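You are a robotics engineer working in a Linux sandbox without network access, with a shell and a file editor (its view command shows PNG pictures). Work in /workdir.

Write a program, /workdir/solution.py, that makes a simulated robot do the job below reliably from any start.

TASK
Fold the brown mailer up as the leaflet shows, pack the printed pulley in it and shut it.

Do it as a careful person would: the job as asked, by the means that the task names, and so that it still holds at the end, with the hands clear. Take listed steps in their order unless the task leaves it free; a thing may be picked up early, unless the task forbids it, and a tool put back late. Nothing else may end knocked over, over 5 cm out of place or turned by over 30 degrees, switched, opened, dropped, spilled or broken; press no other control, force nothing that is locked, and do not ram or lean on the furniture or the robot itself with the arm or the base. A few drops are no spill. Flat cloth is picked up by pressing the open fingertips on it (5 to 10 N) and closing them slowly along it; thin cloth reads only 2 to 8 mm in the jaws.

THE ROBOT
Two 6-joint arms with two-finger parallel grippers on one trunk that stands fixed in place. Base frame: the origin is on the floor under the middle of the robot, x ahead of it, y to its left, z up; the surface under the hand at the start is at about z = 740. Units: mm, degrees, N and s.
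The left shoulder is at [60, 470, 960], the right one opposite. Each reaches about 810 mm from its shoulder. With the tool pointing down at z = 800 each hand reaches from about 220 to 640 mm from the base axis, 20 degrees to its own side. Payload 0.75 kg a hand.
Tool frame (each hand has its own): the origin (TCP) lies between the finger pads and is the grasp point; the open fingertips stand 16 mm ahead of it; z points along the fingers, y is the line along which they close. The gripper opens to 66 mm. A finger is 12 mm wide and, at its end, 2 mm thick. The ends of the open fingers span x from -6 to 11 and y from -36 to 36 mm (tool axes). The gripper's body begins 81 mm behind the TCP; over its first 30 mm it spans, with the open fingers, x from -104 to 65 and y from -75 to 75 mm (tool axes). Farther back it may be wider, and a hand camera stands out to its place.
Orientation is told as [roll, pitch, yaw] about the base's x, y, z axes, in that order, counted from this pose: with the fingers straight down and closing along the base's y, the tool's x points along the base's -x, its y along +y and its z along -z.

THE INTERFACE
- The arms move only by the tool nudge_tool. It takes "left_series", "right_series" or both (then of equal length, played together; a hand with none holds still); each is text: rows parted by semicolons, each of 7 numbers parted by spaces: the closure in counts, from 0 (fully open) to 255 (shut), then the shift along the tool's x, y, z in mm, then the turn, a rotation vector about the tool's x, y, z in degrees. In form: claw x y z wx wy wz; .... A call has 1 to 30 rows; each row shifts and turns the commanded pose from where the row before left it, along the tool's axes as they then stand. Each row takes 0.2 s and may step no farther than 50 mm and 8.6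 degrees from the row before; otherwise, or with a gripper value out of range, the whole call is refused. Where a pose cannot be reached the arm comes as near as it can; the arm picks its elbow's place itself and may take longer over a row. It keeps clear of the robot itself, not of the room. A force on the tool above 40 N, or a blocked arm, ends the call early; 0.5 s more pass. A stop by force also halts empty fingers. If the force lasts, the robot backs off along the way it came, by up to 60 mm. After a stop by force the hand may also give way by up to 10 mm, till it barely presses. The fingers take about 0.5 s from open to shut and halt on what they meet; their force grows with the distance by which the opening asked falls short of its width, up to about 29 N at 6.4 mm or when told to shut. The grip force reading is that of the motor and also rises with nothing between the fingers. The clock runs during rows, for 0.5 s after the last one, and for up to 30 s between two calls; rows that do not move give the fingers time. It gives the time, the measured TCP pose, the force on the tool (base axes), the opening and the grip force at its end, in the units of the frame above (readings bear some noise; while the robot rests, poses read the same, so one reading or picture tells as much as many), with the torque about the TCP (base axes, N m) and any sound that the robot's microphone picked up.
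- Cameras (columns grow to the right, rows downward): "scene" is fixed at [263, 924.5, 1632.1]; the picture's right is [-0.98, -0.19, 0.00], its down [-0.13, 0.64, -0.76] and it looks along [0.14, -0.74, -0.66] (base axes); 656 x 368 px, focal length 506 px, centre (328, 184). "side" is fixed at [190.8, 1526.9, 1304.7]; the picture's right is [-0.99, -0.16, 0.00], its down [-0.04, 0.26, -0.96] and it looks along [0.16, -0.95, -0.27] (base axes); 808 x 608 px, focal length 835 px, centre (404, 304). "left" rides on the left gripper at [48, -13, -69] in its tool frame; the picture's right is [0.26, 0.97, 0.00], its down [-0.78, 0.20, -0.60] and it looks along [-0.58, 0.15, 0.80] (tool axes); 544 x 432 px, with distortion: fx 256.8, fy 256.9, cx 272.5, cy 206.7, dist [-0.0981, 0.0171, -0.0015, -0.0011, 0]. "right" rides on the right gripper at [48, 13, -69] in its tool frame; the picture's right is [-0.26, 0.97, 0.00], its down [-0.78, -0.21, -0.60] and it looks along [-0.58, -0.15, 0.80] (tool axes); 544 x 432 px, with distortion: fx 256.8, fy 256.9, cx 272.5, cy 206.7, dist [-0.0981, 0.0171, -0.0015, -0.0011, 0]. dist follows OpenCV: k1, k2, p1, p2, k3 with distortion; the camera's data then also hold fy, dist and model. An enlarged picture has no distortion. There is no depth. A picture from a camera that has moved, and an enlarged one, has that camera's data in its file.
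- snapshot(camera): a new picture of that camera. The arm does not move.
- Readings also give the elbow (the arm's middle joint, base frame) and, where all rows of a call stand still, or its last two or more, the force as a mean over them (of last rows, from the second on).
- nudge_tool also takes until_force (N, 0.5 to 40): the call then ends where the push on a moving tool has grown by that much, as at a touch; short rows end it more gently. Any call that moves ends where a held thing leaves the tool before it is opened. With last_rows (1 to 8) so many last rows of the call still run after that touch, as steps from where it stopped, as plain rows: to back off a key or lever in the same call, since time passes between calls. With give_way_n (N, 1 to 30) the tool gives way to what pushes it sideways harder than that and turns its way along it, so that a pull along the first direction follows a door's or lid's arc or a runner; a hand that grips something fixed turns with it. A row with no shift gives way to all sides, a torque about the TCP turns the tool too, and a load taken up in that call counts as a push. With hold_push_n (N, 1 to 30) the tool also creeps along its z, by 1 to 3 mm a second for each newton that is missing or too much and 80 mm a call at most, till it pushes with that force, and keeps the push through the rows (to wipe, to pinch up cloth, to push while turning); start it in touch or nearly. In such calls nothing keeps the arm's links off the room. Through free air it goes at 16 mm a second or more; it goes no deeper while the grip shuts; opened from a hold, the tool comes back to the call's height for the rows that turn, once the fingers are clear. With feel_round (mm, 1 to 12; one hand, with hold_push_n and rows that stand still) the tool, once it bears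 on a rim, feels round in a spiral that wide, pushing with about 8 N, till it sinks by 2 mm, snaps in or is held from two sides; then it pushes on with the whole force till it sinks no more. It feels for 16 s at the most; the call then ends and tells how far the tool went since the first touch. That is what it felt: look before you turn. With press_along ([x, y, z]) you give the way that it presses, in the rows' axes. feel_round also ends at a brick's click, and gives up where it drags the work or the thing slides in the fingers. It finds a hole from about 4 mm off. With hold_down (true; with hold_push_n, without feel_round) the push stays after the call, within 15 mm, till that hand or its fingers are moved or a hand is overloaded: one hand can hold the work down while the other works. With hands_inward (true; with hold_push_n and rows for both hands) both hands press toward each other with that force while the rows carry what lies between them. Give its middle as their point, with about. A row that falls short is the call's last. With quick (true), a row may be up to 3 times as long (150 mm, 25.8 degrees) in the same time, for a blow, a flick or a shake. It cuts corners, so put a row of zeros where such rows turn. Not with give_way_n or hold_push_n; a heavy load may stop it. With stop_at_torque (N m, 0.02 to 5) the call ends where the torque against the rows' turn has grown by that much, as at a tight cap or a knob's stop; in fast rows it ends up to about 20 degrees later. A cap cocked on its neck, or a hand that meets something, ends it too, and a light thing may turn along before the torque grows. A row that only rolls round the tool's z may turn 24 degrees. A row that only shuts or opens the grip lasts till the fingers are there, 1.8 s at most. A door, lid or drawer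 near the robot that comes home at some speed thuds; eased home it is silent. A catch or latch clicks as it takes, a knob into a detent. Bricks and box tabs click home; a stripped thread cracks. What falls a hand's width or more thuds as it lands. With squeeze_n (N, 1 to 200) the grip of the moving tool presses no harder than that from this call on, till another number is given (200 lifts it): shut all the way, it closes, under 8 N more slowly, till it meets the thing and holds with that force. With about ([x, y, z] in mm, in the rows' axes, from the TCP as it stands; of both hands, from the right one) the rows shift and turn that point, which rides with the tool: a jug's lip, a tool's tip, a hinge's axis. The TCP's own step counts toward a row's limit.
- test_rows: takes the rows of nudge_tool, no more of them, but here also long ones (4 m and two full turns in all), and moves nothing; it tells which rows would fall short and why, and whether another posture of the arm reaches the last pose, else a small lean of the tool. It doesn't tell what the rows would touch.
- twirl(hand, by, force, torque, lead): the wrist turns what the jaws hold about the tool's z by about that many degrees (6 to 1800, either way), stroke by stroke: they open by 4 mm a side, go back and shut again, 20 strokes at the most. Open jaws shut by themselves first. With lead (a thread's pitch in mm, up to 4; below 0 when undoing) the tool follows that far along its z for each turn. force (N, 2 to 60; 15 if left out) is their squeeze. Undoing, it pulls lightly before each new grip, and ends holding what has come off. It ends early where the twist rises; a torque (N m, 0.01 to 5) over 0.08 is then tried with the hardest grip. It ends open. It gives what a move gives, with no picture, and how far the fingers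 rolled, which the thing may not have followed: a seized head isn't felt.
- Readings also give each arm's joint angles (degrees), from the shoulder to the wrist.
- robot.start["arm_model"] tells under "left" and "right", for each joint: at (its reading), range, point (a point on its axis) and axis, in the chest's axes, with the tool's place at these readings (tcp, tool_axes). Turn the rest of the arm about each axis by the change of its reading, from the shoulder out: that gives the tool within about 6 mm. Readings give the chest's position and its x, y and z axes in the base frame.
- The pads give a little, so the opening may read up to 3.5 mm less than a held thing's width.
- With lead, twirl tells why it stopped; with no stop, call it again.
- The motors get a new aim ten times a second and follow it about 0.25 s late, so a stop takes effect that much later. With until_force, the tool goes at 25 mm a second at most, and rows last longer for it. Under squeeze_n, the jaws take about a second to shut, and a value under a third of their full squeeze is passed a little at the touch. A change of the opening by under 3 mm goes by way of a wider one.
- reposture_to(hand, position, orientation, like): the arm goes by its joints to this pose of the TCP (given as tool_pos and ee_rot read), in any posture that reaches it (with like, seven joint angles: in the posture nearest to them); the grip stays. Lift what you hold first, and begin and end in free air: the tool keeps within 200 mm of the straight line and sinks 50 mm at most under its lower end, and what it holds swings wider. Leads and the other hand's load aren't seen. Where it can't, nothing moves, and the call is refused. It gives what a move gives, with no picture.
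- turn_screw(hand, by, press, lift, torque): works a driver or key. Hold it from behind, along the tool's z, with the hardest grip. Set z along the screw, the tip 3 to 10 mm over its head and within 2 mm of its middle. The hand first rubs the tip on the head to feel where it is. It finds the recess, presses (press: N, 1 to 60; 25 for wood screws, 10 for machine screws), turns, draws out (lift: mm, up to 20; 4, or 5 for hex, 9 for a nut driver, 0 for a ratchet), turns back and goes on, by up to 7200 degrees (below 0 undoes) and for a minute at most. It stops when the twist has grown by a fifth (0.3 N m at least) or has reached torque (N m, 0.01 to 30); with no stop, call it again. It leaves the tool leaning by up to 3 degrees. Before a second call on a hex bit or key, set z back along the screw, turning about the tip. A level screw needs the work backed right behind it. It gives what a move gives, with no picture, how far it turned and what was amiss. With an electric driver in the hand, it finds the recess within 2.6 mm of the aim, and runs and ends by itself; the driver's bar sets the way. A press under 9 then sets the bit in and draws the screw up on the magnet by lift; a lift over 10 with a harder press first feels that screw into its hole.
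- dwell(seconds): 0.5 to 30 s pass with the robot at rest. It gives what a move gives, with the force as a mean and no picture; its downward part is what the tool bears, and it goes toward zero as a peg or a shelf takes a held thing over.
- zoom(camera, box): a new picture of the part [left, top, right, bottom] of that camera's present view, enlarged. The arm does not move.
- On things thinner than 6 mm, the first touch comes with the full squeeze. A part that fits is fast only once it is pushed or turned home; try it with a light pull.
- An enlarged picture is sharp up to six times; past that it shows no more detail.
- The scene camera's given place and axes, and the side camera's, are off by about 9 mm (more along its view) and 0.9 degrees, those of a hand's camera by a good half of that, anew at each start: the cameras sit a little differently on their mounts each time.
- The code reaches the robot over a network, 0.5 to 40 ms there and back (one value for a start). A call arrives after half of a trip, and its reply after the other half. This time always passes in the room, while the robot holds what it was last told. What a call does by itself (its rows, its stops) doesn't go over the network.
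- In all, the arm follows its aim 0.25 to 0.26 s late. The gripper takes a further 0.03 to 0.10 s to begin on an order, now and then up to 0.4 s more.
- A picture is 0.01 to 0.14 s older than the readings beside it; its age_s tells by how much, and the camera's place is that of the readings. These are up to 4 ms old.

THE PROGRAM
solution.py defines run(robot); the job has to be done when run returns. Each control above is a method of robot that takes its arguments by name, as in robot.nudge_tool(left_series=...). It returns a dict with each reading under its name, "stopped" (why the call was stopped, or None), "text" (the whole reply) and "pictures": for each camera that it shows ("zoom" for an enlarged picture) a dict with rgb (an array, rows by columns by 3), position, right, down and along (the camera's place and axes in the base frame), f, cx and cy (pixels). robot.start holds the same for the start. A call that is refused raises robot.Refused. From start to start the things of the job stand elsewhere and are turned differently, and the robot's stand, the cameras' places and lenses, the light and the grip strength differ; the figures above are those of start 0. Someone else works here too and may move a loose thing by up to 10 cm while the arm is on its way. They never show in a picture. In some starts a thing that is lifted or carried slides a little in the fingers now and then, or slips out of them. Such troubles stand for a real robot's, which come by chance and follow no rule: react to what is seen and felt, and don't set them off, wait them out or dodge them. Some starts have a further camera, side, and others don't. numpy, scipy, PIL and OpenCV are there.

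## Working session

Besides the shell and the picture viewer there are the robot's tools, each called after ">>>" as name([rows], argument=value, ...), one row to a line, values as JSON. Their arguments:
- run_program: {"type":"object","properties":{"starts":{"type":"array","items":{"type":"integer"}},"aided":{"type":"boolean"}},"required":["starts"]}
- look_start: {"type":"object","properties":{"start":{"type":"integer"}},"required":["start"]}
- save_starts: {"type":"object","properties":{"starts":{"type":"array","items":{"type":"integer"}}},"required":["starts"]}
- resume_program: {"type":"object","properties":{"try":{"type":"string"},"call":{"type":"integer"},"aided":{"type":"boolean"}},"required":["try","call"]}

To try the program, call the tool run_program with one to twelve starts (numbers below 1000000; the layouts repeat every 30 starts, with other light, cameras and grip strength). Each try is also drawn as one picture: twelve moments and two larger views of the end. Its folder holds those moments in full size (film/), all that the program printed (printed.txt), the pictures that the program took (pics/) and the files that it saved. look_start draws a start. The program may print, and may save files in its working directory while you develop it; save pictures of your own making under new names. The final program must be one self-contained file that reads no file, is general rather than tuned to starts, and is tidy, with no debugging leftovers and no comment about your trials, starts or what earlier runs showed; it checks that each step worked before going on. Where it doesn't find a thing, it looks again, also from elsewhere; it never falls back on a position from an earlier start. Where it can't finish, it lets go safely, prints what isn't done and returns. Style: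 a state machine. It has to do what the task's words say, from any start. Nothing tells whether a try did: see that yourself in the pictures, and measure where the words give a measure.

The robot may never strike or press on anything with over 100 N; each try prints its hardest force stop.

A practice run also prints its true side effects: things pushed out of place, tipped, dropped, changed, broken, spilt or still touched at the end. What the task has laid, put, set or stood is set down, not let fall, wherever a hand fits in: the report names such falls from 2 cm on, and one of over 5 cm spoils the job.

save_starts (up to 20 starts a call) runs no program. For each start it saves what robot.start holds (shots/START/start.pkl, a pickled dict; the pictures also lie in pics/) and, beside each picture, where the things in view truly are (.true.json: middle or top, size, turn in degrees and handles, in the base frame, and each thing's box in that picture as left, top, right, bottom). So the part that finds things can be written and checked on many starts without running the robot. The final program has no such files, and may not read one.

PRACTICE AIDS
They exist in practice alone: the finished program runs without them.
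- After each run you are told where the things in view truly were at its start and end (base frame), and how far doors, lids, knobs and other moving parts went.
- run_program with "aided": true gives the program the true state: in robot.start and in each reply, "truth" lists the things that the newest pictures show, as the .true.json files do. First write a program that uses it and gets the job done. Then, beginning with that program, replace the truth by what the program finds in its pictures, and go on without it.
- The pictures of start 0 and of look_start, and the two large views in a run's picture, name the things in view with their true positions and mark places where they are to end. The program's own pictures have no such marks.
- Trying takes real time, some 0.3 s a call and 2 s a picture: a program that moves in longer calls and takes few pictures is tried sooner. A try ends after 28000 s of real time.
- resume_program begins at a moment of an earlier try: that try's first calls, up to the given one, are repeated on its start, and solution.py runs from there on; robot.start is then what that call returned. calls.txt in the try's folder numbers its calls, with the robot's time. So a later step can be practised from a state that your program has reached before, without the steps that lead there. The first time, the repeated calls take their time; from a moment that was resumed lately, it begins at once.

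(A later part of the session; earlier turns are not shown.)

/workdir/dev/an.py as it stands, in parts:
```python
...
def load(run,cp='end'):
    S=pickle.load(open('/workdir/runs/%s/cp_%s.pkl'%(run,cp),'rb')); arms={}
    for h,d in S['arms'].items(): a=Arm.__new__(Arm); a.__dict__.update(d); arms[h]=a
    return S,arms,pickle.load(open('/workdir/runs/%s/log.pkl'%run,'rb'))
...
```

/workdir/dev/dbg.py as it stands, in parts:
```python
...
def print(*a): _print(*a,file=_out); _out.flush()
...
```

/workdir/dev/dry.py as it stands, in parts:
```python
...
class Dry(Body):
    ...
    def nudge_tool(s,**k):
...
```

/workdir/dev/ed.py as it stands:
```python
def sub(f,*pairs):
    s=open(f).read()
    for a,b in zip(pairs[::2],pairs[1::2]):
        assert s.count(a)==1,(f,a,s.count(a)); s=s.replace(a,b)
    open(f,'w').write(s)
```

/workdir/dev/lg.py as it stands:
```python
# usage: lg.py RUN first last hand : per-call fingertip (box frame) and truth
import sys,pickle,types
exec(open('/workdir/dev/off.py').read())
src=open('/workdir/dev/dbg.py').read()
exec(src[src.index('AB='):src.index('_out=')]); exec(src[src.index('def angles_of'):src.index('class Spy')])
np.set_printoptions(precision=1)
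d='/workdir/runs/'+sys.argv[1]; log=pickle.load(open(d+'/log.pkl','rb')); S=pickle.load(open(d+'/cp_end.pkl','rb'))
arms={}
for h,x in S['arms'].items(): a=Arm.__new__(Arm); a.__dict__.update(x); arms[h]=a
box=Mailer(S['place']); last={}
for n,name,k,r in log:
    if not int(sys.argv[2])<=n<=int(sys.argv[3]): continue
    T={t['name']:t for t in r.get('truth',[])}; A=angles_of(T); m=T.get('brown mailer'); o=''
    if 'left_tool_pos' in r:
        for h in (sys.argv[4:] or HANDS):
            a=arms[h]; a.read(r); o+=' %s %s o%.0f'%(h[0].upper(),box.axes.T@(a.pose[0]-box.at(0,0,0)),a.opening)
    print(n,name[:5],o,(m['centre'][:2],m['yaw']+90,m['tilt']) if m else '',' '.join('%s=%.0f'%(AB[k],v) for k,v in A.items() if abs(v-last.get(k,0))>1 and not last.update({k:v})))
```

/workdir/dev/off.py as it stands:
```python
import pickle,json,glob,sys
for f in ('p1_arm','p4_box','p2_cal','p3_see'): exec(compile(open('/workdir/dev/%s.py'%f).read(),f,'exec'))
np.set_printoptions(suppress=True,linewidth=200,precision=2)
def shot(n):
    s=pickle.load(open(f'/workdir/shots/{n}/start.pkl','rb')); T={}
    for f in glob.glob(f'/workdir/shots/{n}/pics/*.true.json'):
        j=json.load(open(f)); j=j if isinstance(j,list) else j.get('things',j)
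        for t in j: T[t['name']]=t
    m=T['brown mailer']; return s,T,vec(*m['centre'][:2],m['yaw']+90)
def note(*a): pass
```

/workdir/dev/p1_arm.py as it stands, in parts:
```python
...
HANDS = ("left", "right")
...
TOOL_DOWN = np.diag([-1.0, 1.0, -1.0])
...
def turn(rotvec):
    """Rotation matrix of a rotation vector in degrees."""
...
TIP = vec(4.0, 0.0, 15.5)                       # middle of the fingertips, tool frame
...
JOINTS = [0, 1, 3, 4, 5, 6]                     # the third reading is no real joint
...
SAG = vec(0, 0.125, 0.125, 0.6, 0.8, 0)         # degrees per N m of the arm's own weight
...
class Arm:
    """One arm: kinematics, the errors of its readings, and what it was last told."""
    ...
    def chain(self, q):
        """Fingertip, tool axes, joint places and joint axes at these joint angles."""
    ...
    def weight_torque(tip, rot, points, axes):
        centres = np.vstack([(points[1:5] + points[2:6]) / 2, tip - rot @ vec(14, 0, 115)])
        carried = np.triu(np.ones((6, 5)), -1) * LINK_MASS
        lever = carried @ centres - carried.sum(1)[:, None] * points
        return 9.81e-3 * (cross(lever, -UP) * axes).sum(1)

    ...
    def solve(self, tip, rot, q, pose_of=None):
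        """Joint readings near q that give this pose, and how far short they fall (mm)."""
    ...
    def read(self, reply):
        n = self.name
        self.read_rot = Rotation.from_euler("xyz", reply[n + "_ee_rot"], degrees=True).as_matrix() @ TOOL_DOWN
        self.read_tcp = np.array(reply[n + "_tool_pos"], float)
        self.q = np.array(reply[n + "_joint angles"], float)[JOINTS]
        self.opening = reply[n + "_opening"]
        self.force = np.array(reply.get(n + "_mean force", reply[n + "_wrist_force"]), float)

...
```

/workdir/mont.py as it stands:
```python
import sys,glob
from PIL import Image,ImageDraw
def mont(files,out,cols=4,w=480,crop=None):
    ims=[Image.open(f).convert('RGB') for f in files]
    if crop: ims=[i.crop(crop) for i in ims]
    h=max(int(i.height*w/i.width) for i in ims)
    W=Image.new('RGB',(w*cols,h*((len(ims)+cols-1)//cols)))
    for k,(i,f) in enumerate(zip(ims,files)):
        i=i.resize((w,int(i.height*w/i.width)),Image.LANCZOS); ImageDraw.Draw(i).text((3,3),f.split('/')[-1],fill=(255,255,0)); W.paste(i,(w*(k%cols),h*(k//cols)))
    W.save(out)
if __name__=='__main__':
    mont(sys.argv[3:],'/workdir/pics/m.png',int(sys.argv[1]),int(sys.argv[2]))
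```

```bash
cd /workdir; for s in 46 67; do echo == $s; grep -v "^   f\[" runs/055_start$s/out.txt | sed -n '/STEP fold the flap/,$p' | cut -c1-190; done; echo; grep -h "rim #" runs/055*/out.txt runs/050*/out.txt | grep lag | cut -c1-70 | paste - - ; cd dev; python3 lg.py 055_start47 408 426
```

```text
== 46
STEP fold the flap
   rim #399 R [8 -85 57] lag [-2.8 -0.1 -0.8] box 364,-8,-4 t0 ro=90
   grip 1.9 #403 L [64 61 182] lag [-1.3 -0.7 0.7] box 365,-9,-4 t0 
   peak #404 L [21 60 155] lag [1.1 -0.2 0.6] box 365,-8,-4 t0 lid=11 flap=92
   flap #409 L [26 126 169] lag [0.2 -1.4 2.3] R [6 -130 90] lag [-1.3 0.1 -0.5] box 365,-9,-4 t0 lid=5 flap=52
LOOK #412 0.99 (369 -7 -4) flap=51 | err [-0.4 0.9 -0.1] 
STEP shut the lid
   rim #419 R [6 -84 57] lag [-0.5 -1.4 -0.6] box 365,-8,-4 t0 
STOP stopped in row 1 (left hand): the held thing left the tool; 
   before #436 L [-20 -40 78] lag [5 2.3 4] R [8 -85 56] lag [-2.5 -0.7 -0.4] 
   in #438 L [-23 -40 66] lag [-1.3 2.0 0.8] R [7 -85 57] lag [-2.2 -0.9 -0.6] 
   shut #446 L [-46 -39 85] lag [1.4 1.5 7] R [6 -103 31] lag [-1.4 18 25] box 350,-18,-6 t0 
LOOK #451 1.00 (355 -7 -4) lid=81 flap=106 | err [-0.1 0.7 -0.4] 
STEP shut the lid
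   rim #458 R [9 -86 57] lag [-4 0.5 -0.6] box 351,-9,-4 t0 
STOP stopped in row 1 (left hand): the force on the tool passed i
Trouble: stopped in row 1 (left hand): the force on the tool passed its limit at 40 N (the readings are from after the stop); the commanded pose is now the measured one
LOOK #476 1.00 (366 -30 -7) lid=98 flap=90 | err [0.2 0.5 0.3] 
The mailer is folded and shut, with the pulley in it.
== 67
STEP fold the flap
   rim #434 R [5 -84 57] lag [0.1 -1.1 -0.8] box 366,-22,-6 t0 
   grip 2 #438 L [65 60 183] lag [-1.4 0.4 -0.3] box 367,-21,-6 t0 lid=2
   peak #439 L [21 60 155] lag [2.5 -0.0 0.6] box 368,-21,-6 t0 lid=12 flap=91
   flap #444 L [27 127 168] lag [0.4 -2.2 2.8] R [5 -130 91] lag [-0.0 -0.3 -1.1] lid=6 flap=52
LOOK #447 0.98 (369 -22 -5) flap=51 | err [1.0 -0.3 0.5] 
STEP shut the lid
   rim #454 R [10 -85 57] lag [-5 -0.5 -0.9] 
STOP stopped in row 1 (left hand): the held thing left the tool; 
   before #468 L [-13 -36 84] lag [-2.7 -1.7 -1.7] R [13 -86 57] lag [-8 0.4 -0.5] 
   in #470 L [-20 -37 69] lag [-4 -0.6 -2.7] R [13 -87 56] lag [-8 1.0 -0.5] 
STOP stopped in row 2 (left hand): the held thing left the tool; 
   shut #479 L [-41 -37 87] lag [-4 -1.3 4] R [14 -88 57] lag [-9 2.9 -0.7] box 363,-22,-3 t0 
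LOOK #484 0.98 (361 -21 -3) lid=101 flap=80 | err [0.7 0.2 0.7] lid=101!89
The mailer is folded and shut, with the pulley in it.

   rim #387 R [4 -86 56] lag [0.9 0.8 0.3] box 372,-5,-7 t0 ro=90	   rim #410 R [4 -86 56] lag [0.7 1.0 -0.1] box 374,-4,-8 t0 
   rim #478 R [6 -82 57] lag [-1.3 -3 -0.5] rt=94 ri=87	   rim #501 R [8 -85 57] lag [-2.8 -0.9 -0.6] 
   rim #453 R [7 -83 56] lag [-1.8 -2.2 -0.3] ro=90 rt=91 ri=89	   rim #474 R [8 -86 56] lag [-2.7 0.8 -0.4] 
   rim #475 R [4 -83 57] lag [0.6 -2.9 -0.9] rt=91 ri=89	   rim #497 R [6 -83 56] lag [-0.9 -2.4 -0.4] 
   rim #384 R [6 -83 57] lag [-0.5 -2.4 -0.6] box 370,-14,-6 t0 ro=90 	   rim #404 R [8 -83 57] lag [-2.6 -2.3 -0.9] 
   rim #399 R [8 -85 57] lag [-2.8 -0.1 -0.8] box 364,-8,-4 t0 ro=90	   rim #419 R [6 -84 57] lag [-0.5 -1.4 -0.6] box 365,-8,-4 t0 
   rim #458 R [9 -86 57] lag [-4 0.5 -0.6] box 351,-9,-4 t0 	   rim #390 R [10 -86 57] lag [-5 0.2 -0.6] 
   rim #412 R [10 -86 56] lag [-5 0.7 -0.2] 	   rim #366 R [8 -85 57] lag [-2.7 -0.7 -1.1] ro=90
   rim #386 R [7 -84 57] lag [-1.8 -1.6 -0.7] box 372,-14,-6 t0 	   rim #434 R [5 -84 57] lag [0.1 -1.1 -0.8] box 366,-22,-6 t0 
   rim #454 R [10 -85 57] lag [-5 -0.5 -0.9] 	   rim #383 R [8 -82 56] lag [-2.8 -3 -0.2] ro=90 rt=94 ri=87
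   rim #404 R [13 -86 56] lag [-8 0.4 -0.3] 	   rim #420 R [6 -85 58] lag [-1.3 -0.2 -1.7] box 370,-11,-11 t0 
   rim #443 R [4 -85 58] lag [0.8 -1.0 -1.6] box 371,-11,-11 t0 rfe=91	   rim #419 R [7 -83 56] lag [-2.1 -2.3 -0.1] ro=90 rt=84 ri=96
   rim #442 R [6 -83 56] lag [-0.8 -2.3 0.3] box 383,-13,-8 t0 rt=87	   rim #388 R [6 -84 57] lag [-1.5 -2.0 -1.1] ro=90 rt=84 ri=95
   rim #410 R [10 -85 57] lag [-5 -0.2 -1.1] 	   rim #366 R [5 -84 57] lag [0.1 -1.9 -1.0] 
   rim #384 R [4 -85 57] lag [0.7 -0.0 -0.5] 	   rim #394 R [3 -85 57] lag [1.6 -0.7 -1.2] rt=85 ri=95
   rim #414 R [6 -83 56] lag [-0.9 -2.7 -0.3] box 367,-16,-6 t0 rt=94 	   rim #369 R [6 -83 57] lag [-0.7 -2.2 -1.4] box 374,-8,-9 t0 ro=90 r
   rim #389 R [4 -85 56] lag [0.9 -0.9 -0.3] 	   rim #405 R [6 -83 57] lag [-0.6 -2.6 -0.7] rt=92 ri=88
   rim #428 R [9 -85 56] lag [-4 -0.2 -0.4] 	   rim #393 R [2.8 -84 57] lag [2.2 -1.3 -0.6] box 384,-26,-12 t0 rt=8
   rim #415 R [6 -83 57] lag [-1.2 -2.0 -0.5] rt=93 ri=88	
408 nudge  L [-19.6 183.5 229.9] o66 R [ 89.6 -45.7  63.7] o0 ([372.0, -19.0], -6.0, 0) F=90 B=85 lid=6 flap=51 rfe=90 rbe=89 lt=89 li=90 ro=89 rt=89 ri=90 lw=94 rw=92
409 nudge  L [-20.  183.7 230. ] o66 R [ 88.  -47.8  62.5] o0 ([372.0, -19.0], -6.0, 0) 
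410 nudge  L [-20.  183.7 230. ] o66 R [ 89.4 -49.6  63. ] o0 ([372.0, -19.0], -6.0, 0) 
411 nudge  L [-20.  183.7 230. ] o66 R [ 90.6 -47.9  66.5] o0 ([372.0, -19.0], -6.0, 0) 
412 nudge  L [-19.9 184.  230. ] o66 R [ 95.6 -47.9  56.2] o0 ([372.0, -19.0], -6.0, 0) 
413 nudge  L [134.1   6.9 181. ] o47 R [ 97.3 -47.5  56.8] o0 ([372.0, -19.0], -6.0, 0) 
414 nudge  L [116.5   4.9 170.4] o47 R [ 97.1 -47.7  56.6] o0 ([372.0, -19.0], -6.0, 0) lid=13 flap=56
415 nudge  L [101.5   2.7 153.5] o47 R [ 98.3 -47.5  57. ] o0 ([372.0, -19.0], -6.0, 0) B=87 lid=17 flap=76
416 nudge  L [ 97.5   1.6 142.6] o47 R [ 97.6 -47.9  56.3] o0 ([372.0, -19.0], -6.0, 0) lid=20 flap=92
417 nudge  L [ 97.4  -0.9 135.6] o47 R [ 94.7 -46.4  56.4] o0 ([372.0, -19.0], -6.0, 0) lid=17 flap=104
418 nudge  L [ 96.3  -0.7 129.1] o48 R [ 94.5 -46.5  56.2] o0 ([372.0, -19.0], -6.0, 0) lid=18 flap=110
419 nudge  L [ 89.   -0.8 120.3] o48 R [ 94.1 -46.1  56.7] o0 ([372.0, -19.0], -6.0, 0) B=92 lid=20 flap=116
420 nudge  L [ 81.7   1.2 109.8] o48 R [ 94.9 -45.8  57. ] o0 ([372.0, -19.0], -6.0, 0) lid=30 flap=120
421 nudge  L [ 83.2   1.4 105.6] o45 R [ 96.  -52.2  54.9] o0 ([371.0, -19.0], -6.0, 0) lid=32 flap=130
422 nudge  L [70.4 -2.1 98.1] o46 R [ 95.6 -65.   37.8] o0 ([362.0, -20.0], -6.0, 0) lid=38 flap=132
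423 nudge  L [66.8 -4.2 91.5] o47 R [ 93.9 -66.2  35.9] o0 ([358.0, -20.0], -6.0, 0) lid=40
424 nudge  L [63.3 -5.4 86.1] o46 R [ 94.4 -66.6  34.8] o0 ([353.0, -20.0], -6.0, 0) flap=137
425 nudge  L [62.9 -5.5 83. ] o44 R [ 94.4 -66.6  34.8] o0 ([351.0, -20.0], -6.0, 0) lid=42 flap=140
426 nudge  L [59.  -5.3 76.8] o51 R [ 95.7 -67.4  34.7] o0 ([347.0, -19.0], -6.0, 0) lid=41 flap=132
```

```bash
cd /workdir; ls runs/055_start46/pics | tail -4; python3 mont.py 3 520 $(for s in 46 67 43; do ls runs/055_start$s/pics/*.png | tail -2; done)
```

```text
526_zoom.json
526_zoom.png
527_zoom.json
527_zoom.png
```

View /workdir/pics/m.png

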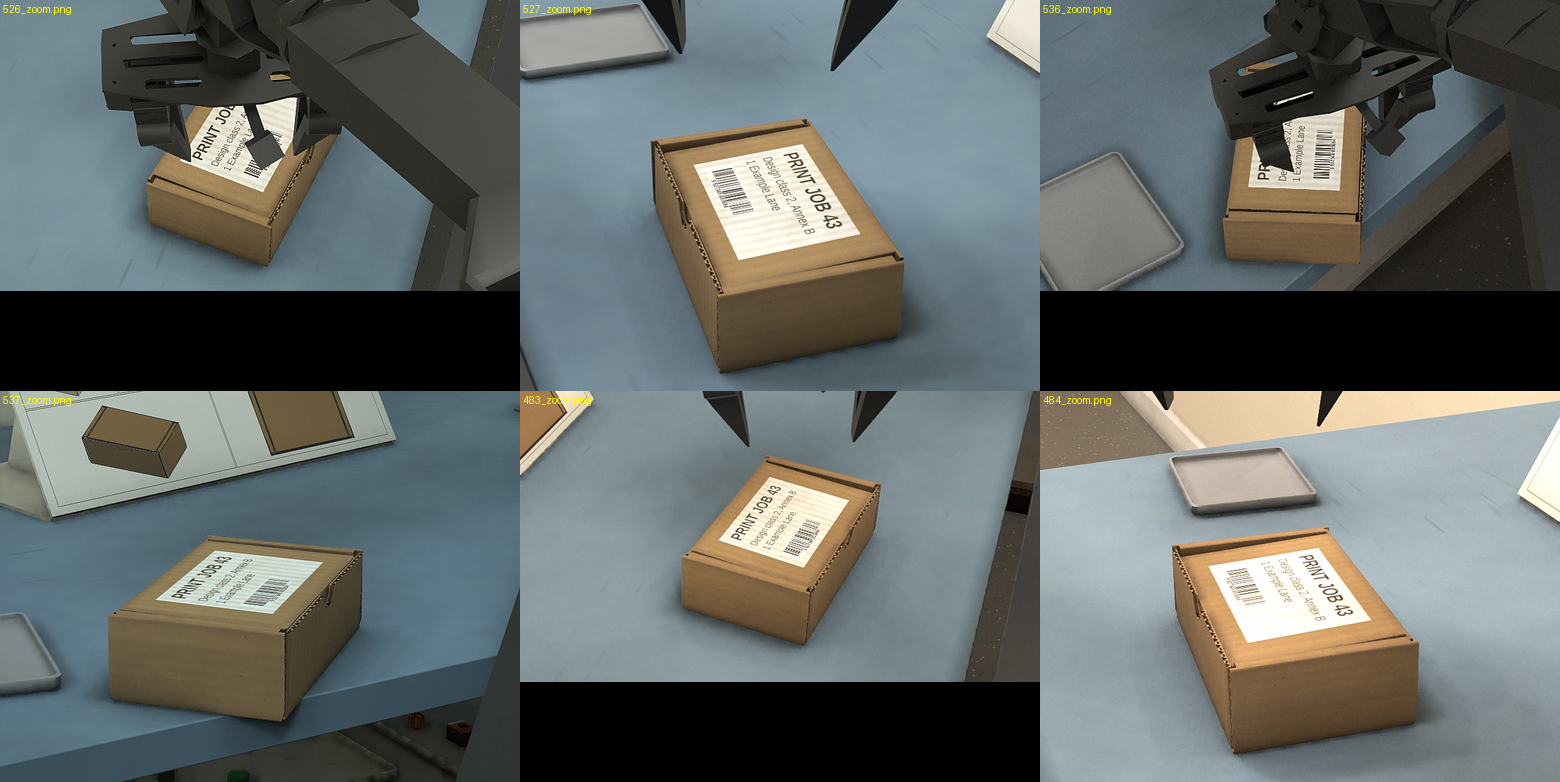

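```bash
cd /workdir; for s in 47 46 43; do echo == $s; cat runs/055_start$s/out.txt | sed -n '/STEP shut the lid/,/shut #/p' | head -24| cut -c1-150; done; ls runs/055_start47/film
```

```text
== 47
STEP shut the lid
   rim #412 R [10 -86 56] lag [-5 0.7 -0.2] 
   f[-0.1 -0.0 -1.0] #414 L [40 -38 170] lag [-1.0 -0.4 -2.7] lid=13 flap=56
   f[0.9 -1.1 -2.0] #415 L [24 -37 154] lag [2.2 -0.7 -1.6] B=87 lid=17 flap=76
   f[2.0 -2.1 -2.9] #416 L [20 -38 143] lag [3 -0.3 -1.2] lid=20 flap=92
   f[2.0 -1.8 -4] #417 L [20 -40 136] lag [1.1 2.2 -2.7] lid=17 flap=104
   f[0.9 -0.7 -5] #418 L [19 -40 129] lag [-4 1.8 -4] flap=110
   f[0.1 -0.0 -6] #419 L [12 -39 120] lag [-4 0.7 -3] B=92 lid=20 flap=116
STOP stopped in row 2 (left hand): the held thing left the tool; 
   f[-1.0 0.6 -4] #421 L [6 -36 106] lag [-6 -2.5 3] box 371,-19,-6 t0 lid=32 flap=130
   f[-0.6 0.2 -3] #422 L [-7 -37 98] lag [2.0 -1.1 3] box 362,-20,-6 t0 lid=38 flap=132
   f[-0.8 0.6 -2.2] #423 L [-11 -38 91] lag [0.6 0.3 2.0] box 358,-20,-6 t0 lid=40
   f[-0.9 0.9 -2.0] #424 L [-15 -39 86] lag [0.5 0.9 0.2] box 353,-20,-6 t0 flap=137
   f[-1.2 1.3 -2.0] #425 L [-15 -39 83] lag [-0.6 0.9 -0.5] box 351,-20,-6 t0 lid=42 flap=140
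   before #425 L [-15 -39 83] lag [-0.6 0.9 -0.5] R [6 -104 35] lag [-0.8 19 21] 
   f[-1.1 1.1 -2.7] #426 L [-19 -38 77] lag [-0.6 0.0 -1.5] box 347,-19,-6 t0 flap=132
   f[-1.2 0.4 -6] #427 L [-19 -38 75] lag [-5 0.2 -8] box 338,-18,-6 t0 lid=34
   in #427 L [-19 -38 75] lag [-5 0.2 -8] R [7 -105 35] lag [-2.3 20 21] 
STOP stopped in row 2 (left hand): the held thing left the tool; 
   f[0.1 -1.3 -7] #429 L [-33 -35 73] lag [2.0 -2.7 -0.2] box 319,-14,-5 t0 lid=27 flap=127
   f[-0.3 -1.5 -7] #430 L [-40 -35 70] lag [-3 -2.5 1.0] box 312,-13,-5 t0 
   f[-0.7 -2.1 -8] #431 L [-39 -36 67] lag [-5 -2.0 -3] box 311,-13,-5 t0 
   f[-0.2 -4 -13] #432 L [-39 -36 67] lag [-7 -2.2 -10] 
   f[0.5 -5 -16] #433 L [-40 -39 67] lag [-5 1.0 -14] box 311,-15,-6 t0 lid=29
== 46
STEP shut the lid
   rim #419 R [6 -84 57] lag [-0.5 -1.4 -0.6] box 365,-8,-4 t0 
   f[-0.1 -0.6 0.3] #425 L [40 -36 169] lag [-2.3 -2.0 -2.5] box 366,-8,-4 t0 lid=12 flap=57
   f[0.0 -0.8 -0.7] #426 L [27 -38 154] lag [-0.3 -0.2 -2.3] lid=17 flap=75
   f[0.8 -1.5 -1.5] #427 L [21 -38 143] lag [2.6 0.2 -1.5] lid=20 flap=88
   f[1.0 -1.2 -2.5] #428 L [18 -41 135] lag [2.7 2.8 -2.6] flap=98
   f[0.5 -0.2 -4] #429 L [16 -41 128] lag [-0.9 2.9 -3] lid=24 flap=104
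   f[0.1 0.6 -4] #430 L [8 -40 119] lag [-0.3 2.3 -2.2] B=92 flap=110
   f[0.1 0.6 -6] #431 L [0.9 -40 113] lag [-0.2 1.5 -5] lid=32
   f[0.8 0.2 -7] #432 L [-8 -39 103] lag [3 1.4 -2.0] lid=44 flap=108
STOP stopped in row 1 (left hand): the held thing left the tool; 
   f[1.7 0.1 -7] #434 L [-16 -40 93] lag [6 2.3 0.9] lid=54
   f[2.0 0.9 -5] #435 L [-20 -41 83] lag [6 2.7 4] lid=62
   f[2.2 1.8 -3] #436 L [-20 -40 78] lag [5 2.3 4] lid=66 rt=90
   before #436 L [-20 -40 78] lag [5 2.3 4] R [8 -85 56] lag [-2.5 -0.7 -0.4] 
   f[1.4 4 0.1] #437 L [-22 -40 69] lag [2.9 2.4 6] lid=72 ri=90
   f[0.4 5 1.3] #438 L [-23 -40 66] lag [-1.3 2.0 0.8] lid=75
   in #438 L [-23 -40 66] lag [-1.3 2.0 0.8] R [7 -85 57] lag [-2.2 -0.9 -0.6] 
   f[-0.8 5 3] #439 L [-25 -33 68] lag [-6 -5 4] box 367,-8,-4 t0 lid=74 flap=101
   f[-3 5 5] #440 L [-26 -26 68] lag [-17 -12 2.1] 
   f[-2.8 4 4] #441 L [-43 -35 65] lag [-1.2 -2.6 -0.7] box 353,-17,-6 t0 lid=77
   f[-2.0 2.4 1.2] #442 L [-46 -38 61] lag [0.5 0.4 -4] box 351,-19,-6 t0 lid=80 flap=97
   f[-1.4 1.6 -2.7] #443 L [-45 -41 61] lag [-0.4 2.6 -8] box 352,-22,-6 t0 
   f[-0.6 0.4 -7] #444 L [-45 -41 61] lag [-0.5 2.7 -9] 
== 43
STEP shut the lid
   rim #404 R [8 -83 57] lag [-2.6 -2.3 -0.9] 
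   f[0.3 -1.0 -2.3] #410 L [42 -37 174] lag [-4 -1.4 -7] lid=10 flap=58
   f[0.3 -1.3 -3] #411 L [28 -37 155] lag [-1.5 -0.6 -2.7] lid=15 flap=80
   f[0.9 -1.9 -4] #412 L [22 -38 143] lag [1.5 -0.0 -1.9] box 372,-14,-6 t0 lid=19 flap=94
   f[1.2 -2.1 -6] #413 L [19 -40 136] lag [1.4 1.6 -3] flap=102
   f[0.6 -1.0 -5] #414 L [15 -40 125] lag [-0.2 2.0 0.6] lid=23 flap=112
   f[0.4 -0.8 -8] #415 L [10 -40 123] lag [-1.5 1.9 -6] B=90 flap=110
   f[0.3 -1.1 -8] #416 L [2.4 -36 109] lag [-1.7 -1.5 0.0] B=92 lid=33 flap=122
   f[0.6 -1.8 -8] #417 L [-4 -36 102] lag [-0.8 -1.6 -1.2] lid=40 flap=119
   f[1.0 -2.7 -9] #418 L [-10 -36 94] lag [-0.5 -1.9 -0.7] lid=48
   f[1.5 -3 -9] #419 L [-15 -36 85] lag [1.2 -1.9 1.6] lid=57
   f[1.8 -4 -8] #420 L [-17 -36 80] lag [1.3 -1.8 2.6] lid=61
   before #420 L [-17 -36 80] lag [1.3 -1.8 2.6] R [9 -83 56] lag [-4 -2.2 -0.3] 
   f[1.6 -4 -6] #421 L [-20 -36 71] lag [0.8 -1.6 5] lid=68
   f[1.3 -4 -7] #422 L [-21 -37 68] lag [-3 -1.4 -1.7] lid=70 flap=118
   in #422 L [-21 -37 68] lag [-3 -1.4 -1.7] R [8 -83 57] lag [-3 -2.4 -0.5] 
   f[0.9 -4 -5] #423 L [-30 -36 69] lag [-1.7 -2.5 3] box 371,-14,-6 t0 lid=72 flap=102
STOP stopped in row 1 (left hand): the held thing left the tool; 
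   f[0.2 -2.8 -3] #425 L [-43 -38 67] lag [0.1 0.2 3] box 371,-13,-6 t0 lid=77 flap=100
   f[0.2 -2.4 -2.8] #426 L [-45 -39 63] lag [1.0 0.9 0.5] lid=80 flap=98
   f[0.5 -2.7 -4] #427 L [-46 -39 59] lag [0.9 0.9 -1.9] lid=83 flap=96
   f[0.9 -3.0 -5] #428 L [-47 -39 54] lag [1.7 1.3 -1.5] lid=87 flap=92
   f[1.2 -2.8 -5] #429 L [-48 -39 51] lag [1.9 1.0 0.3] lid=89 flap=91
00_0s.png
01_29s.png
02_76s.png
03_101s.png
04_146s.png
05_211s.png
06_324s.png
07_411s.png
08_581s.png
09_722s.png
10_953s.png
11_1024s.png
```

```bash
cd /workdir/dev; cat > st.py <<'E'
import sys,glob,pickle
exec(open('p1_arm.py').read())
np.set_printoptions(suppress=True,linewidth=200,precision=1)
def T(p,R): M=np.eye(4); M[:3,:3]=R; M[:3,3]=p; return M
for run in sorted(glob.glob('../runs/'+sys.argv[1])):
    log=pickle.load(open(run+'/log.pkl','rb')); S=pickle.load(open(run+'/cp_end.pkl','rb'))
    for h in HANDS:
        a=Arm.__new__(Arm); a.__dict__.update(S['arms'][h])
        def cmd(q,k=1):
            at,R=a.chain(q-k*SAG*a.weight_torque(*a.chain(q)))[:2]; return T(at-R@TIP,R)
        C=None; seg=None; bias=[]
        for n,name,k,r in log:
            if h+'_joint angles' not in r: continue
            q=np.array(r[h+'_joint angles'])[JOINTS]
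            if name=='reposture_to' and k['hand']==h: C=T(k['position'],TOOL_DOWN); seg=None; M=np.eye(4)
            if name=='nudge_tool':
                if r['stopped']:
                    seg=(n,q,r['stopped'][11:32],h+'_series' in k); C=None; M=np.eye(4); continue
                for row in (k.get(h+'_series') or '').split(';'):
                    if row:
                        x=np.array(row.split(),float); M=M@T(x[1:4],turn(x[4:]))
            if name=='snapshot' and k['camera']==h and n>60:
                if C is not None:
                    X=C@M; qc=a.solve(X[:3,3]+X[:3,:3]@TIP,X[:3,:3],q,a.chain)[0]
                    bias.append(qc-(q-SAG*a.weight_torque(*a.chain(q))))
                elif seg and bias and a.chain(q)[0][2]>940:
                    qq=q-SAG*a.weight_torque(*a.chain(q))+np.mean(bias,0); at,R=a.chain(qq)[:2]
                    X=T(at-R@TIP,R)@np.linalg.inv(M); qc=a.solve(X[:3,3]+X[:3,:3]@TIP,X[:3,:3],seg[1],a.chain)[0]
                    print(run[-2:],h[0],seg[0],seg[2][7],'dq',qc-seg[1],'sag',-SAG*a.weight_torque(*a.chain(seg[1])),'vs read',(X-cmd(seg[1],0))[:3,3],'vs mine',(X-cmd(seg[1]))[:3,3]); seg=None
E
python3 st.py '055_start[347][0-9]' | cut -c1-170; python3 - <<'E'
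import pickle
log=pickle.load(open('/workdir/runs/055_start47/log.pkl','rb'))
for n,name,k,r in log:
    if n in (419,420,421): print(n,k); print(r['text'][:900] if n==420 else (r['left_tool_pos'],r['right_tool_pos']))
E
```

```text
419 {'left_series': '73 -1.760 5.105 0.607 -0.321 -0.442 0.734; 73 -2.753 3.316 4.505 -0.535 -0.627 0.074', 'right_series': '255 -2.545 -1.361 -1.061 0.094 -0.339 0.226; 255 -2.545 -1.364 -1.056 0.094 -0.338 0.227'}
([380.5, -48.4, 866.9], [366.9, -112.0, 804.1])
420 {'left_series': '73 -2.975 3.100 5.721 0.292 -1.418 0.614; 73 -2.683 3.319 5.770 0.258 -1.381 0.606', 'right_series': '255 -1.843 -0.935 -0.754 0.063 -0.245 0.162; 255 -1.844 -0.936 -0.752 0.063 -0.245 0.163'}
clock: 870.1
left_tool_pos: [374.5, -44.8, 858.1]
left_ee_rot: [18.6, 22.6, 92.5]
left_wrist_force: [-2.0, 2.4, 2.2]
left_torque: [0.05, 0.04, -0.03]
left_opening: 48.3
left_finger_force: 1.6
left_joint angles: [49.5, 55.7, 0.0, 43.4, 29.3, 76.8, 132.4]
left_elbow: [243.2, 255.8, 1080.1]
right_tool_pos: [367.6, -111.9, 804.8]
right_ee_rot: [47.0, 0.3, -7.5]
right_wrist_force: [1.4, 0.3, 0.7]
right_torque: [0.03, 0.06, 0.0]
right_opening: 0.0
right_finger_force: 16.6
right_joint angles: [36.4, 29.0, 0.0, 118.4, 96.2, 32.2, -42.5]
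right_elbow: [219.0, -353.1, 1194.1]
left joints allow a turn about the tool's z of: [300.0, -40.0]
right joints allow a turn about the tool's z of: [210.0, -130.0]
chest position: [-0.0, 0.1, 959.8]
chest axes: [[1.0, 0.0, 0.0], [0.0, 1.0, 0.0], [0.0, 0.0, 1.0]]
stopped in row 2 (left hand): the held thing left the tool; the commanded pose is now the measured on
421 {'left_series': '73 -6.789 2.077 15.955 -0.960 -2.009 -0.703', 'right_series': '255 6.968 -30.517 2.152 3.899 0.931 1.172'}
([375.5, -45.2, 852.9], [366.9, -118.6, 802.2])
```

```bash
cd /workdir/dev; python3 - <<'E'
from ed import sub
sub('st.py',"""            if h+'_joint angles' not in r: continue
            q=np""","""            if h+'_joint angles' in r: q=np""")
E
python3 st.py '055_start[347][0-9]' | cut -c1-170
```

```text
32 l 247 l dq [ 0.7 -0.5 -0.5 -0.2 -0.  -0. ] sag [-0.  -1.3 -0.5 -0.   0.  -0. ] vs read [-1.5 -7.   6. ] vs mine [-5.8 -1.3 -7.1]
32 l 294 r dq [ 0.  -0.7 -0.5  0.2 -0.1 -0.3] sag [-0.  -1.2 -0.5  0.1 -0.   0. ] vs read [ 3.3 -4.7  8.3] vs mine [-1.   0.7 -3.9]
32 l 429 l dq [ 0.4 -0.9 -0.6  0.1  0.  -0.3] sag [-0.  -1.3 -0.6 -0.1 -0.2 -0. ] vs read [-1.3 -6.8 12.1] vs mine [-4.5 -1.  -4.6]
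32 r 247 l dq [-0.1 -1.7 -0.2  0.2 -0.1 -0.4] sag [-0.  -1.1 -0.4  0.1 -0.1 -0. ] vs read [ 4.3  5.3 15.7] vs mine [ 0.2 -0.1  3.7]
32 r 294 r dq [ 0.7 -1.1 -1.  -0.3  0.2 -0.1] sag [-0.  -1.2 -0.5  0.   0.   0. ] vs read [ 1.7 10.7 13.4] vs mine [-2.5  4.8  1.2]
32 r 429 l dq [-0.  -0.9 -0.9 -0.8  0.1  0.7] sag [-0.  -1.  -0.4  0.1  0.3 -0. ] vs read [ 5.3  4.4 10.9] vs mine [ 1.7  0.4 -0.1]
37 l 322 l dq [ 0.4 -0.1 -1.9  0.5  0.7 -0.3] sag [-0.  -1.5 -0.6 -0.1 -0.1  0. ] vs read [-1.9 -8.7 10.7] vs mine [-5.2 -1.  -9.5]
37 l 521 l dq [ 0.1 -0.  -2.5  0.1  0.8 -0.2] sag [-0.  -1.3 -0.6 -0.1 -0.2 -0. ] vs read [  3.7 -10.5  13.9] vs mine [ 0.9 -4.4 -3.3]
37 r 322 l dq [ 0.  -0.8 -0.6 -0.7  0.2  1.6] sag [-0.  -0.8 -0.3  0.1  0.1  0. ] vs read [4.8 2.9 6.7] vs mine [0.8 0.2 0.5]
37 r 521 l dq [ 0.3 -0.7 -0.6  0.3 -0.2  0.2] sag [-0.  -1.  -0.4  0.1  0.4 -0. ] vs read [4.1 4.4 8.6] vs mine [ 0.5  0.8 -2.3]
38 l 310 l dq [ 0.3 -0.8 -0.7  0.1 -0.1  0.2] sag [-0.  -1.4 -0.5 -0.  -0.  -0. ] vs read [ 2.1 -7.5 11.1] vs mine [-2.6 -1.3 -4.2]
38 l 365 r dq [-0.2 -0.9 -0.3  0.2  0.1  0.3] sag [-0.  -1.2 -0.5  0.1 -0.1 -0. ] vs read [ 3.9 -2.9  9.6] vs mine [-0.5  2.6 -4.4]
38 l 494 l dq [ 0.2 -0.4 -1.9 -0.1  0.8  0.3] sag [-0.  -1.4 -0.6 -0.  -0.2 -0. ] vs read [ 2.4 -7.7 14.2] vs mine [-0.7 -1.7 -4. ]
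38 r 310 l dq [ 0.1 -1.2  0.4  0.3 -0.7  0.4] sag [-0.  -1.1 -0.4  0.  -0.2 -0. ] vs read [1.4 2.7 8.6] vs mine [-2.8 -2.7 -2.7]
38 r 365 r dq [ 0.5 -0.6 -0.9 -0.3  0.4  0.6] sag [-0.  -1.2 -0.4 -0.   0.  -0. ] vs read [1.5 8.  8.8] vs mine [-2.7  2.3 -2.6]
38 r 494 l dq [ 0.  -0.4  0.4  0.6 -0.2 -0.4] sag [-0.  -0.9 -0.4  0.1  0.4 -0. ] vs read [-0.3 -1.5  1.3] vs mine [-3.8 -5.5 -8.6]
41 l 326 l dq [ 0.1 -1.4  0.  -0.   0.1  0.1] sag [-0.  -1.3 -0.5 -0.   0.  -0. ] vs read [ 1.7 -4.  12.1] vs mine [-2.6  1.9 -1.5]
41 l 381 r dq [-0.2 -1.6  1.   0.5 -0.4 -0.4] sag [-0.  -1.2 -0.5  0.1 -0.1 -0. ] vs read [1.1 1.2 9.4] vs mine [-3.2  6.7 -3.1]
41 l 509 l dq [ 0.2 -1.9  1.1  0.3 -0.7 -0.5] sag [-0.  -1.5 -0.6  0.2 -0.   0. ] vs read [-1.2 -2.5 14.1] vs mine [-3.7  1.6 -4.9]
41 r 326 l dq [-0.1 -1.5  0.1 -0.3 -0.2  0.5] sag [-0.  -1.1 -0.4  0.1 -0.1 -0. ] vs read [ 3.6  2.6 11.7] vs mine [-0.6 -2.7  0.4]
41 r 381 r dq [ 0.2 -0.6 -1.6 -0.3  0.7  0.1] sag [-0.  -1.2 -0.5  0.   0.  -0. ] vs read [ 5.2  9.2 11.5] vs mine [ 1.1  3.4 -0.3]
41 r 509 l dq [ 0.1 -0.8 -0.9 -0.9 -0.4  1. ] sag [-0.  -1.  -0.4  0.1  0.3 -0. ] vs read [5.7 3.7 9.2] vs mine [ 2.1 -0.1 -1.6]
43 l 248 l dq [ 0.5 -0.6 -0.8 -0.4  0.2  0.9] sag [-0.  -1.3 -0.5 -0.  -0.   0. ] vs read [ 0.6 -7.6  9.3] vs mine [-3.7 -1.5 -4.7]
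43 l 293 r dq [ 0.  -1.1  0.3 -0.1 -0.6  0.7] sag [-0.  -1.2 -0.5  0.1 -0.1 -0. ] vs read [ 2.5 -2.2  8.8] vs mine [-1.7  3.4 -4. ]
43 l 424 l dq [ 0.5 -0.5 -1.2 -0.2  0.2  0.5] sag [-0.  -1.3 -0.6 -0.1 -0.2 -0. ] vs read [-0.6 -8.6 12.7] vs mine [-3.6 -2.6 -4.8]
43 r 248 l dq [-0.2 -1.2 -0.2 -0.  -0.3  0.1] sag [-0.  -1.1 -0.4  0.1 -0.1  0. ] vs read [ 5.2  3.4 10.8] vs mine [ 1.1 -1.7 -0.4]
43 r 293 r dq [ 0.1 -0.6 -1.3 -0.3  0.3  0.1] sag [-0.  -1.2 -0.5  0.   0.  -0. ] vs read [ 5.7  8.1 10.2] vs mine [ 1.5  2.5 -1.6]
43 r 424 l dq [ 0.1 -0.4 -1.5 -0.1 -0.   0.7] sag [-0.  -1.  -0.4  0.2  0.4 -0. ] vs read [ 8.4  6.5 10.3] vs mine [ 4.8  2.8 -1.1]
46 l 243 l dq [ 0.3 -0.6 -1.7  0.1  0.9  0.1] sag [-0.  -1.3 -0.5 -0.   0.  -0. ] vs read [ 3.3 -9.7 12.4] vs mine [-1.  -3.7 -1. ]
46 l 301 r dq [ 0.1 -1.6 -0.3 -0.1 -0.1  0.5] sag [-0.  -1.2 -0.5  0.1 -0.1 -0. ] vs read [ 4.  -5.9 15.4] vs mine [-0.2 -0.4  3. ]
46 l 433 l dq [ 0.3 -0.3 -2.2 -0.1  0.5  0.4] sag [-0.  -1.4 -0.6  0.2 -0.   0. ] vs read [ 2.4 -8.5 14.6] vs mine [-0.5 -4.  -3.3]
46 r 243 l dq [-0.1 -0.6  0.2 -0.2 -0.2  0.3] sag [-0.  -1.1 -0.4  0.1 -0.1  0. ] vs read [ 2.  -0.1  4.3] vs mine [-2.2 -5.4 -7.4]
46 r 301 r dq [ 0.7 -1.1 -0.6 -0.4  0.4  0.2] sag [-0.  -1.2 -0.5 -0.   0.  -0. ] vs read [ 0.7  8.1 11.9] vs mine [-3.6  2.4 -0.3]
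46 r 433 l dq [ 0.  -1.  -0.6  0.5 -0.1 -0.1] sag [-0.  -1.  -0.4  0.2  0.3 -0. ] vs read [ 6.1  4.3 11.2] vs mine [2.4 0.5 0. ]
47 l 249 l dq [ 0.3 -0.7 -0.9 -0.3 -0.1  0.2] sag [-0.  -1.3 -0.5 -0.   0.  -0. ] vs read [ 3.1 -8.2 10.3] vs mine [-1.3 -2.2 -3.9]
47 l 297 r dq [ 0.1 -0.5 -1.   0.1 -0.1  0.3] sag [-0.  -1.2 -0.5  0.1 -0.1  0. ] vs read [ 4.3 -7.1  9.4] vs mine [ 0.  -1.5 -3.7]
47 l 436 l dq [ 0.3  0.2 -1.6 -0.   0.4  0.1] sag [-0.  -1.3 -0.6 -0.1 -0.2 -0. ] vs read [-0.1 -7.6  6.9] vs mine [ -2.9  -1.8 -10.4]
47 r 249 l dq [ 0.  -2.   0.8 -0.  -0.7  0.2] sag [-0.  -1.1 -0.4  0.1 -0.1  0. ] vs read [ 2.3  1.6 13.8] vs mine [-1.8 -3.7  2.4]
47 r 297 r dq [ 0.7 -1.1 -0.8 -0.3  0.1  0.4] sag [-0.  -1.2 -0.4 -0.   0.  -0. ] vs read [ 1.  10.4 12.5] vs mine [-3.2  4.7  0.8]
47 r 436 l dq [ 0.2 -1.1 -0.5  0.7  0.  -0.3] sag [-0.  -1.  -0.4  0.1  0.3 -0. ] vs read [ 4.7  5.8 11.8] vs mine [1.  1.9 1.7]
49 l 241 l dq [ 0.3 -0.7 -1.1 -0.1  0.8  0.4] sag [-0.  -1.3 -0.5 -0.   0.  -0. ] vs read [ 2.  -7.  11.3] vs mine [-2.3 -1.1 -2.2]
49 l 282 r dq [-0.  -1.   0.2  0.6 -0.   0.2] sag [-0.  -1.2 -0.5  0.1 -0.1  0. ] vs read [ 0.6 -2.3  7.9] vs mine [-3.6  3.2 -4.6]
49 l 406 l dq [ 0.3 -0.8 -1.1 -0.2  0.3  0.3] sag [-0.  -1.4 -0.6 -0.1 -0.2 -0. ] vs read [ 0.7 -7.  14. ] vs mine [-2.4 -1.1 -3.3]
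49 r 241 l dq [-0.  -1.5  0.  -0.1 -0.3  0.6] sag [-0.  -1.1 -0.4  0.1 -0.1  0. ] vs read [ 4.   3.4 12.7] vs mine [-0.2 -1.8  1.2]
49 r 282 r dq [ 0.3 -1.  -1.1 -0.1  0.6  0.1] sag [-0.  -1.2 -0.5  0.   0.   0. ] vs read [ 3.6  8.  12.4] vs mine [-0.7  2.2  0.5]
49 r 406 l dq [ 0.1 -0.7 -0.9  1.  -0.  -0.7] sag [-0.  -1.  -0.4  0.1  0.3 -0. ] vs read [ 7.1  5.6 11.2] vs mine [3.4 1.9 0.1]
70 l 243 l dq [ 0.4 -0.7 -1.1  0.2  0.3  0.6] sag [-0.  -1.3 -0.5 -0.   0.  -0. ] vs read [ 1.2 -9.7 10.7] vs mine [-2.8 -3.7 -2.7]
70 l 289 r dq [-0.  -1.7 -0.   0.3 -0.3  0.6] sag [-0.  -1.2 -0.5  0.1 -0.1  0. ] vs read [ 3.7 -5.5 15.5] vs mine [-0.3  0.4  2.9]
70 l 422 l dq [ 0.2 -0.4 -1.8 -0.5  0.4  0.3] sag [-0.  -1.4 -0.6 -0.1 -0.1 -0. ] vs read [ 3.2 -9.2 14.3] vs mine [ 0.4 -3.  -3.4]
70 r 243 l dq [-0.  -1.3  0.8  0.6 -0.2 -0.4] sag [-0.  -1.1 -0.4  0.1 -0.1  0. ] vs read [-0.5 -0.2  7.3] vs mine [-4.5 -5.2 -3.2]
70 r 289 r dq [ 0.3 -0.9 -0.9 -0.1  0.2  0.4] sag [-0.  -1.2 -0.4  0.   0.  -0. ] vs read [ 3.8  8.  10.4] vs mine [-0.3  2.6 -0.4]
70 r 422 l dq [ 0.1 -1.  -0.2  0.5 -0.   0. ] sag [-0.  -1.  -0.4  0.2  0.4 -0. ] vs read [3.8 3.  9.7] vs mine [ 0.2 -0.4 -1.2]
```

```bash
cd /workdir; cat > solution.py <<'E'
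def run(robot):
    def show(r): print({k:r.get(k) for k in ('clock','left_tool_pos','left_ee_rot','right_tool_pos','right_ee_rot','left_opening','right_wrist_force','stopped')})
    show(robot.start)
    r=robot.nudge_tool(left_series='73 -2.975 3.100 5.721 0.292 -1.418 0.614; 73 -2.683 3.319 5.770 0.258 -1.381 0.606', right_series='255 -1.843 -0.935 -0.754 0.063 -0.245 0.162; 255 -1.844 -0.936 -0.752 0.063 -0.245 0.163')
    show(r); print(r['text'][700:])
    print(robot.test_rows(left_series='73 0 0 0 0 0 0')['text'])
    print(robot.test_rows(left_series='73 0 0 0 0 0 -100')['text'])
    print(robot.test_rows(left_series='73 0 0 1000 0 0 0')['text'])
    for h in ('left','right'):
        p=r[h+'_tool_pos']
        try: s=robot.reposture_to(hand=h,position=[p[0]+3,p[1]+(5 if h=='right' else -6),p[2]+12],orientation=r[h+'_ee_rot'],like=r[h+'_joint angles']); show(s); print(s['text'][700:])
        except robot.Refused as e: print('refused',e)
E
```

```text
(no output)
```

>>> resume_program(try="055_start47", call=419, aided=true)

```text
start 47: the program ran to its end; ended at 872 s after 6 calls; force stops 0; side effects: po box lid is still touched; po box flap is still touched; po box right roll is still touched; picture: runs/056_start47/film.png
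truly, at the start (base frame, mm): brown mailer middle [356.0, -59.0, 741.0], turned -103.0 degrees; printed pulley middle [495.0, 294.0, 756.0], turned 131.0 degrees; brown mailer inside top [360.0, -60.0, 743.0], turned -103.0 degrees; brown mailer front wall middle [278.0, -41.0, 741.0], turned to 0.0 degrees (shut 90.0, open 0.0); brown mailer right front ear middle [254.0, -147.0, 741.0], turned to -0.0 degrees (shut 90.0, open 0.0); brown mailer right outer wall middle [330.0, -171.0, 741.0], turned to -0.0 degrees (shut 90.0, open 0.0); brown mailer right wall top middle [323.0, -201.0, 741.0], turned to 0.0 degrees (shut 90.0, open 0.0); brown mailer left front ear middle [304.0, 64.0, 741.0], turned to -0.0 degrees (shut 90.0, open 0.0); brown mailer back wall middle [434.0, -78.0, 741.0], turned to -0.0 degrees (shut 90.0, open 0.0); brown mailer left outer wall middle [382.0, 53.0, 741.0], turned to -0.0 degrees (shut 90.0, open 0.0); brown mailer right inner wall middle [316.0, -229.0, 741.0], turned to 0.0 degrees (shut 90.0, open 0.0); brown mailer left inner wall middle [396.0, 110.0, 741.0], turned to 0.0 degrees (shut 90.0, open 0.0); brown mailer right back ear middle [408.0, -183.0, 741.0], turned to 0.0 degrees (shut 90.0, open 0.0); brown mailer left wall top middle [389.0, 82.0, 741.0], turned to 0.0 degrees (shut 90.0, open 0.0); brown mailer left back ear middle [458.0, 28.0, 741.0], turned to 0.0 degrees (shut 90.0, open 0.0); brown mailer lid middle [511.0, -96.0, 741.0], turned to -0.0 degrees (shut 90.0, open 0.0)
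truly, at the end (base frame, mm): brown mailer middle [370.0, -19.0, 741.0], turned -96.0 degrees; printed pulley middle [375.0, -19.0, 755.0], turned 40.0 degrees; brown mailer inside top [374.0, -20.0, 743.0], turned -96.0 degrees; brown mailer right wall top middle [361.0, -103.0, 795.0], turned to 88.9 degrees (shut 90.0, open 0.0); brown mailer right lid wing middle [374.0, -96.0, 834.0], turned to 92.5 degrees (shut 90.0, open 0.0); brown mailer tuck flap middle [363.0, -19.0, 868.0], turned to 120.8 degrees (shut 90.0, open 0.0); brown mailer lid middle [399.0, -22.0, 841.0], turned to 25.4 degrees (shut 90.0, open 0.0); brown mailer right outer wall middle [361.0, -107.0, 768.0], turned to 90.3 degrees (shut 90.0, open 0.0); brown mailer right inner wall middle [362.0, -100.0, 769.0], turned to 90.3 degrees (shut 90.0, open 0.0); brown mailer right back ear middle [391.0, -107.0, 766.0], turned to 89.7 degrees (shut 90.0, open 0.0); brown mailer right front ear middle [331.0, -101.0, 767.0], turned to 89.8 degrees (shut 90.0, open 0.0); brown mailer left lid wing middle [389.0, 55.0, 834.0], turned to 94.0 degrees (shut 90.0, open 0.0); brown mailer back wall middle [423.0, -25.0, 768.0], turned to 91.5 degrees (shut 90.0, open 0.0); brown mailer front wall middle [316.0, -14.0, 768.0], turned to 90.3 degrees (shut 90.0, open 0.0); brown mailer left wall top middle [378.0, 66.0, 795.0], turned to 89.0 degrees (shut 90.0, open 0.0); brown mailer left inner wall middle [378.0, 62.0, 769.0], turned to 90.2 degrees (shut 90.0, open 0.0)
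truly, parts that move: brown mailer front wall turns from 90 (shut) to 0 (open) degrees: 0 at the start, 0 to 143 on the way, 90.3 at the end; brown mailer right front ear turns from 90 (shut) to 0 (open) degrees: -0 at the start, -19.1 to 152.5 on the way, 89.8 at the end; brown mailer right outer wall turns from 90 (shut) to 0 (open) degrees: -0 at the start, -0.1 to 90.5 on the way, 90.3 at the end; brown mailer right wall top turns from 90 (shut) to 0 (open) degrees: 0 at the start, -1.1 to 97.8 on the way, 88.9 at the end; brown mailer left front ear turns from 90 (shut) to 0 (open) degrees: -0 at the start, -20.6 to 147.1 on the way, 89.5 at the end; brown mailer back wall turns from 90 (shut) to 0 (open) degrees: -0 at the start, -0 to 91.5 on the way, 91.5 at the end; brown mailer left outer wall turns from 90 (shut) to 0 (open) degrees: -0 at the start, -1.9 to 90.5 on the way, 89.4 at the end; brown mailer right inner wall turns from 90 (shut) to 0 (open) degrees: 0 at the start, 0 to 101.5 on the way, 90.3 at the end
{'clock': 868.4, 'left_tool_pos': [380.6, -48.3, 867.0], 'left_ee_rot': [20.2, 24.7, 94.7], 'right_tool_pos': [366.9, -112.0, 804.2], 'right_ee_rot': [46.9, 0.3, -7.3], 'left_opening': 48.0, 'right_wrist_force': [0.1, 0.8, 16.8], 'stopped': None}
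{'clock': 870.2, 'left_tool_pos': [372.7, -45.5, 857.9], 'left_ee_rot': [18.4, 22.4, 92.3], 'right_tool_pos': [366.6, -111.8, 804.6], 'right_ee_rot': [46.9, 0.4, -7.2], 'left_opening': 48.2, 'right_wrist_force': [-1.3, -0.5, 1.1], 'stopped': 'stopped in row 2 (left hand): the held thing left the tool; the commanded pose is now the measured one'}
0]
chest position: [0.0, -0.0, 960.0]
chest axes: [[1.0, 0.0, 0.0001], [0.0, 1.0, 0.0], [-0.0001, 0.0, 1.0]]
stopped in row 2 (left hand): the held thing left the tool; the commanded pose is now the measured one
every row is in reach
left hand would fall short: row 1 (row 1: joint 6 at its end (1 is at the shoulder); short by 1.0 mm and 57.0 degrees; another posture of the arm reaches the last pose)
left hand would fall short: row 1 (row 1: joint 2 at its end (1 is at the shoulder); short by 870.0 mm and 0.0 degrees; no clear posture reaches the last pose from here)
{'clock': 871.1, 'left_tool_pos': [376.0, -47.6, 863.5], 'left_ee_rot': [19.0, 21.7, 92.5], 'right_tool_pos': [366.6, -111.7, 804.7], 'right_ee_rot': [47.0, 0.4, -7.2], 'left_opening': 44.9, 'right_wrist_force': [-0.9, -1.2, -0.1], 'stopped': None}

{'clock': 872.4, 'left_tool_pos': [377.0, -48.0, 861.3], 'left_ee_rot': [19.0, 21.5, 92.7], 'right_tool_pos': [366.1, -112.4, 805.0], 'right_ee_rot': [45.9, 1.7, -7.4], 'left_opening': 47.2, 'right_wrist_force': [0.1, -0.3, -0.4], 'stopped': None}
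```

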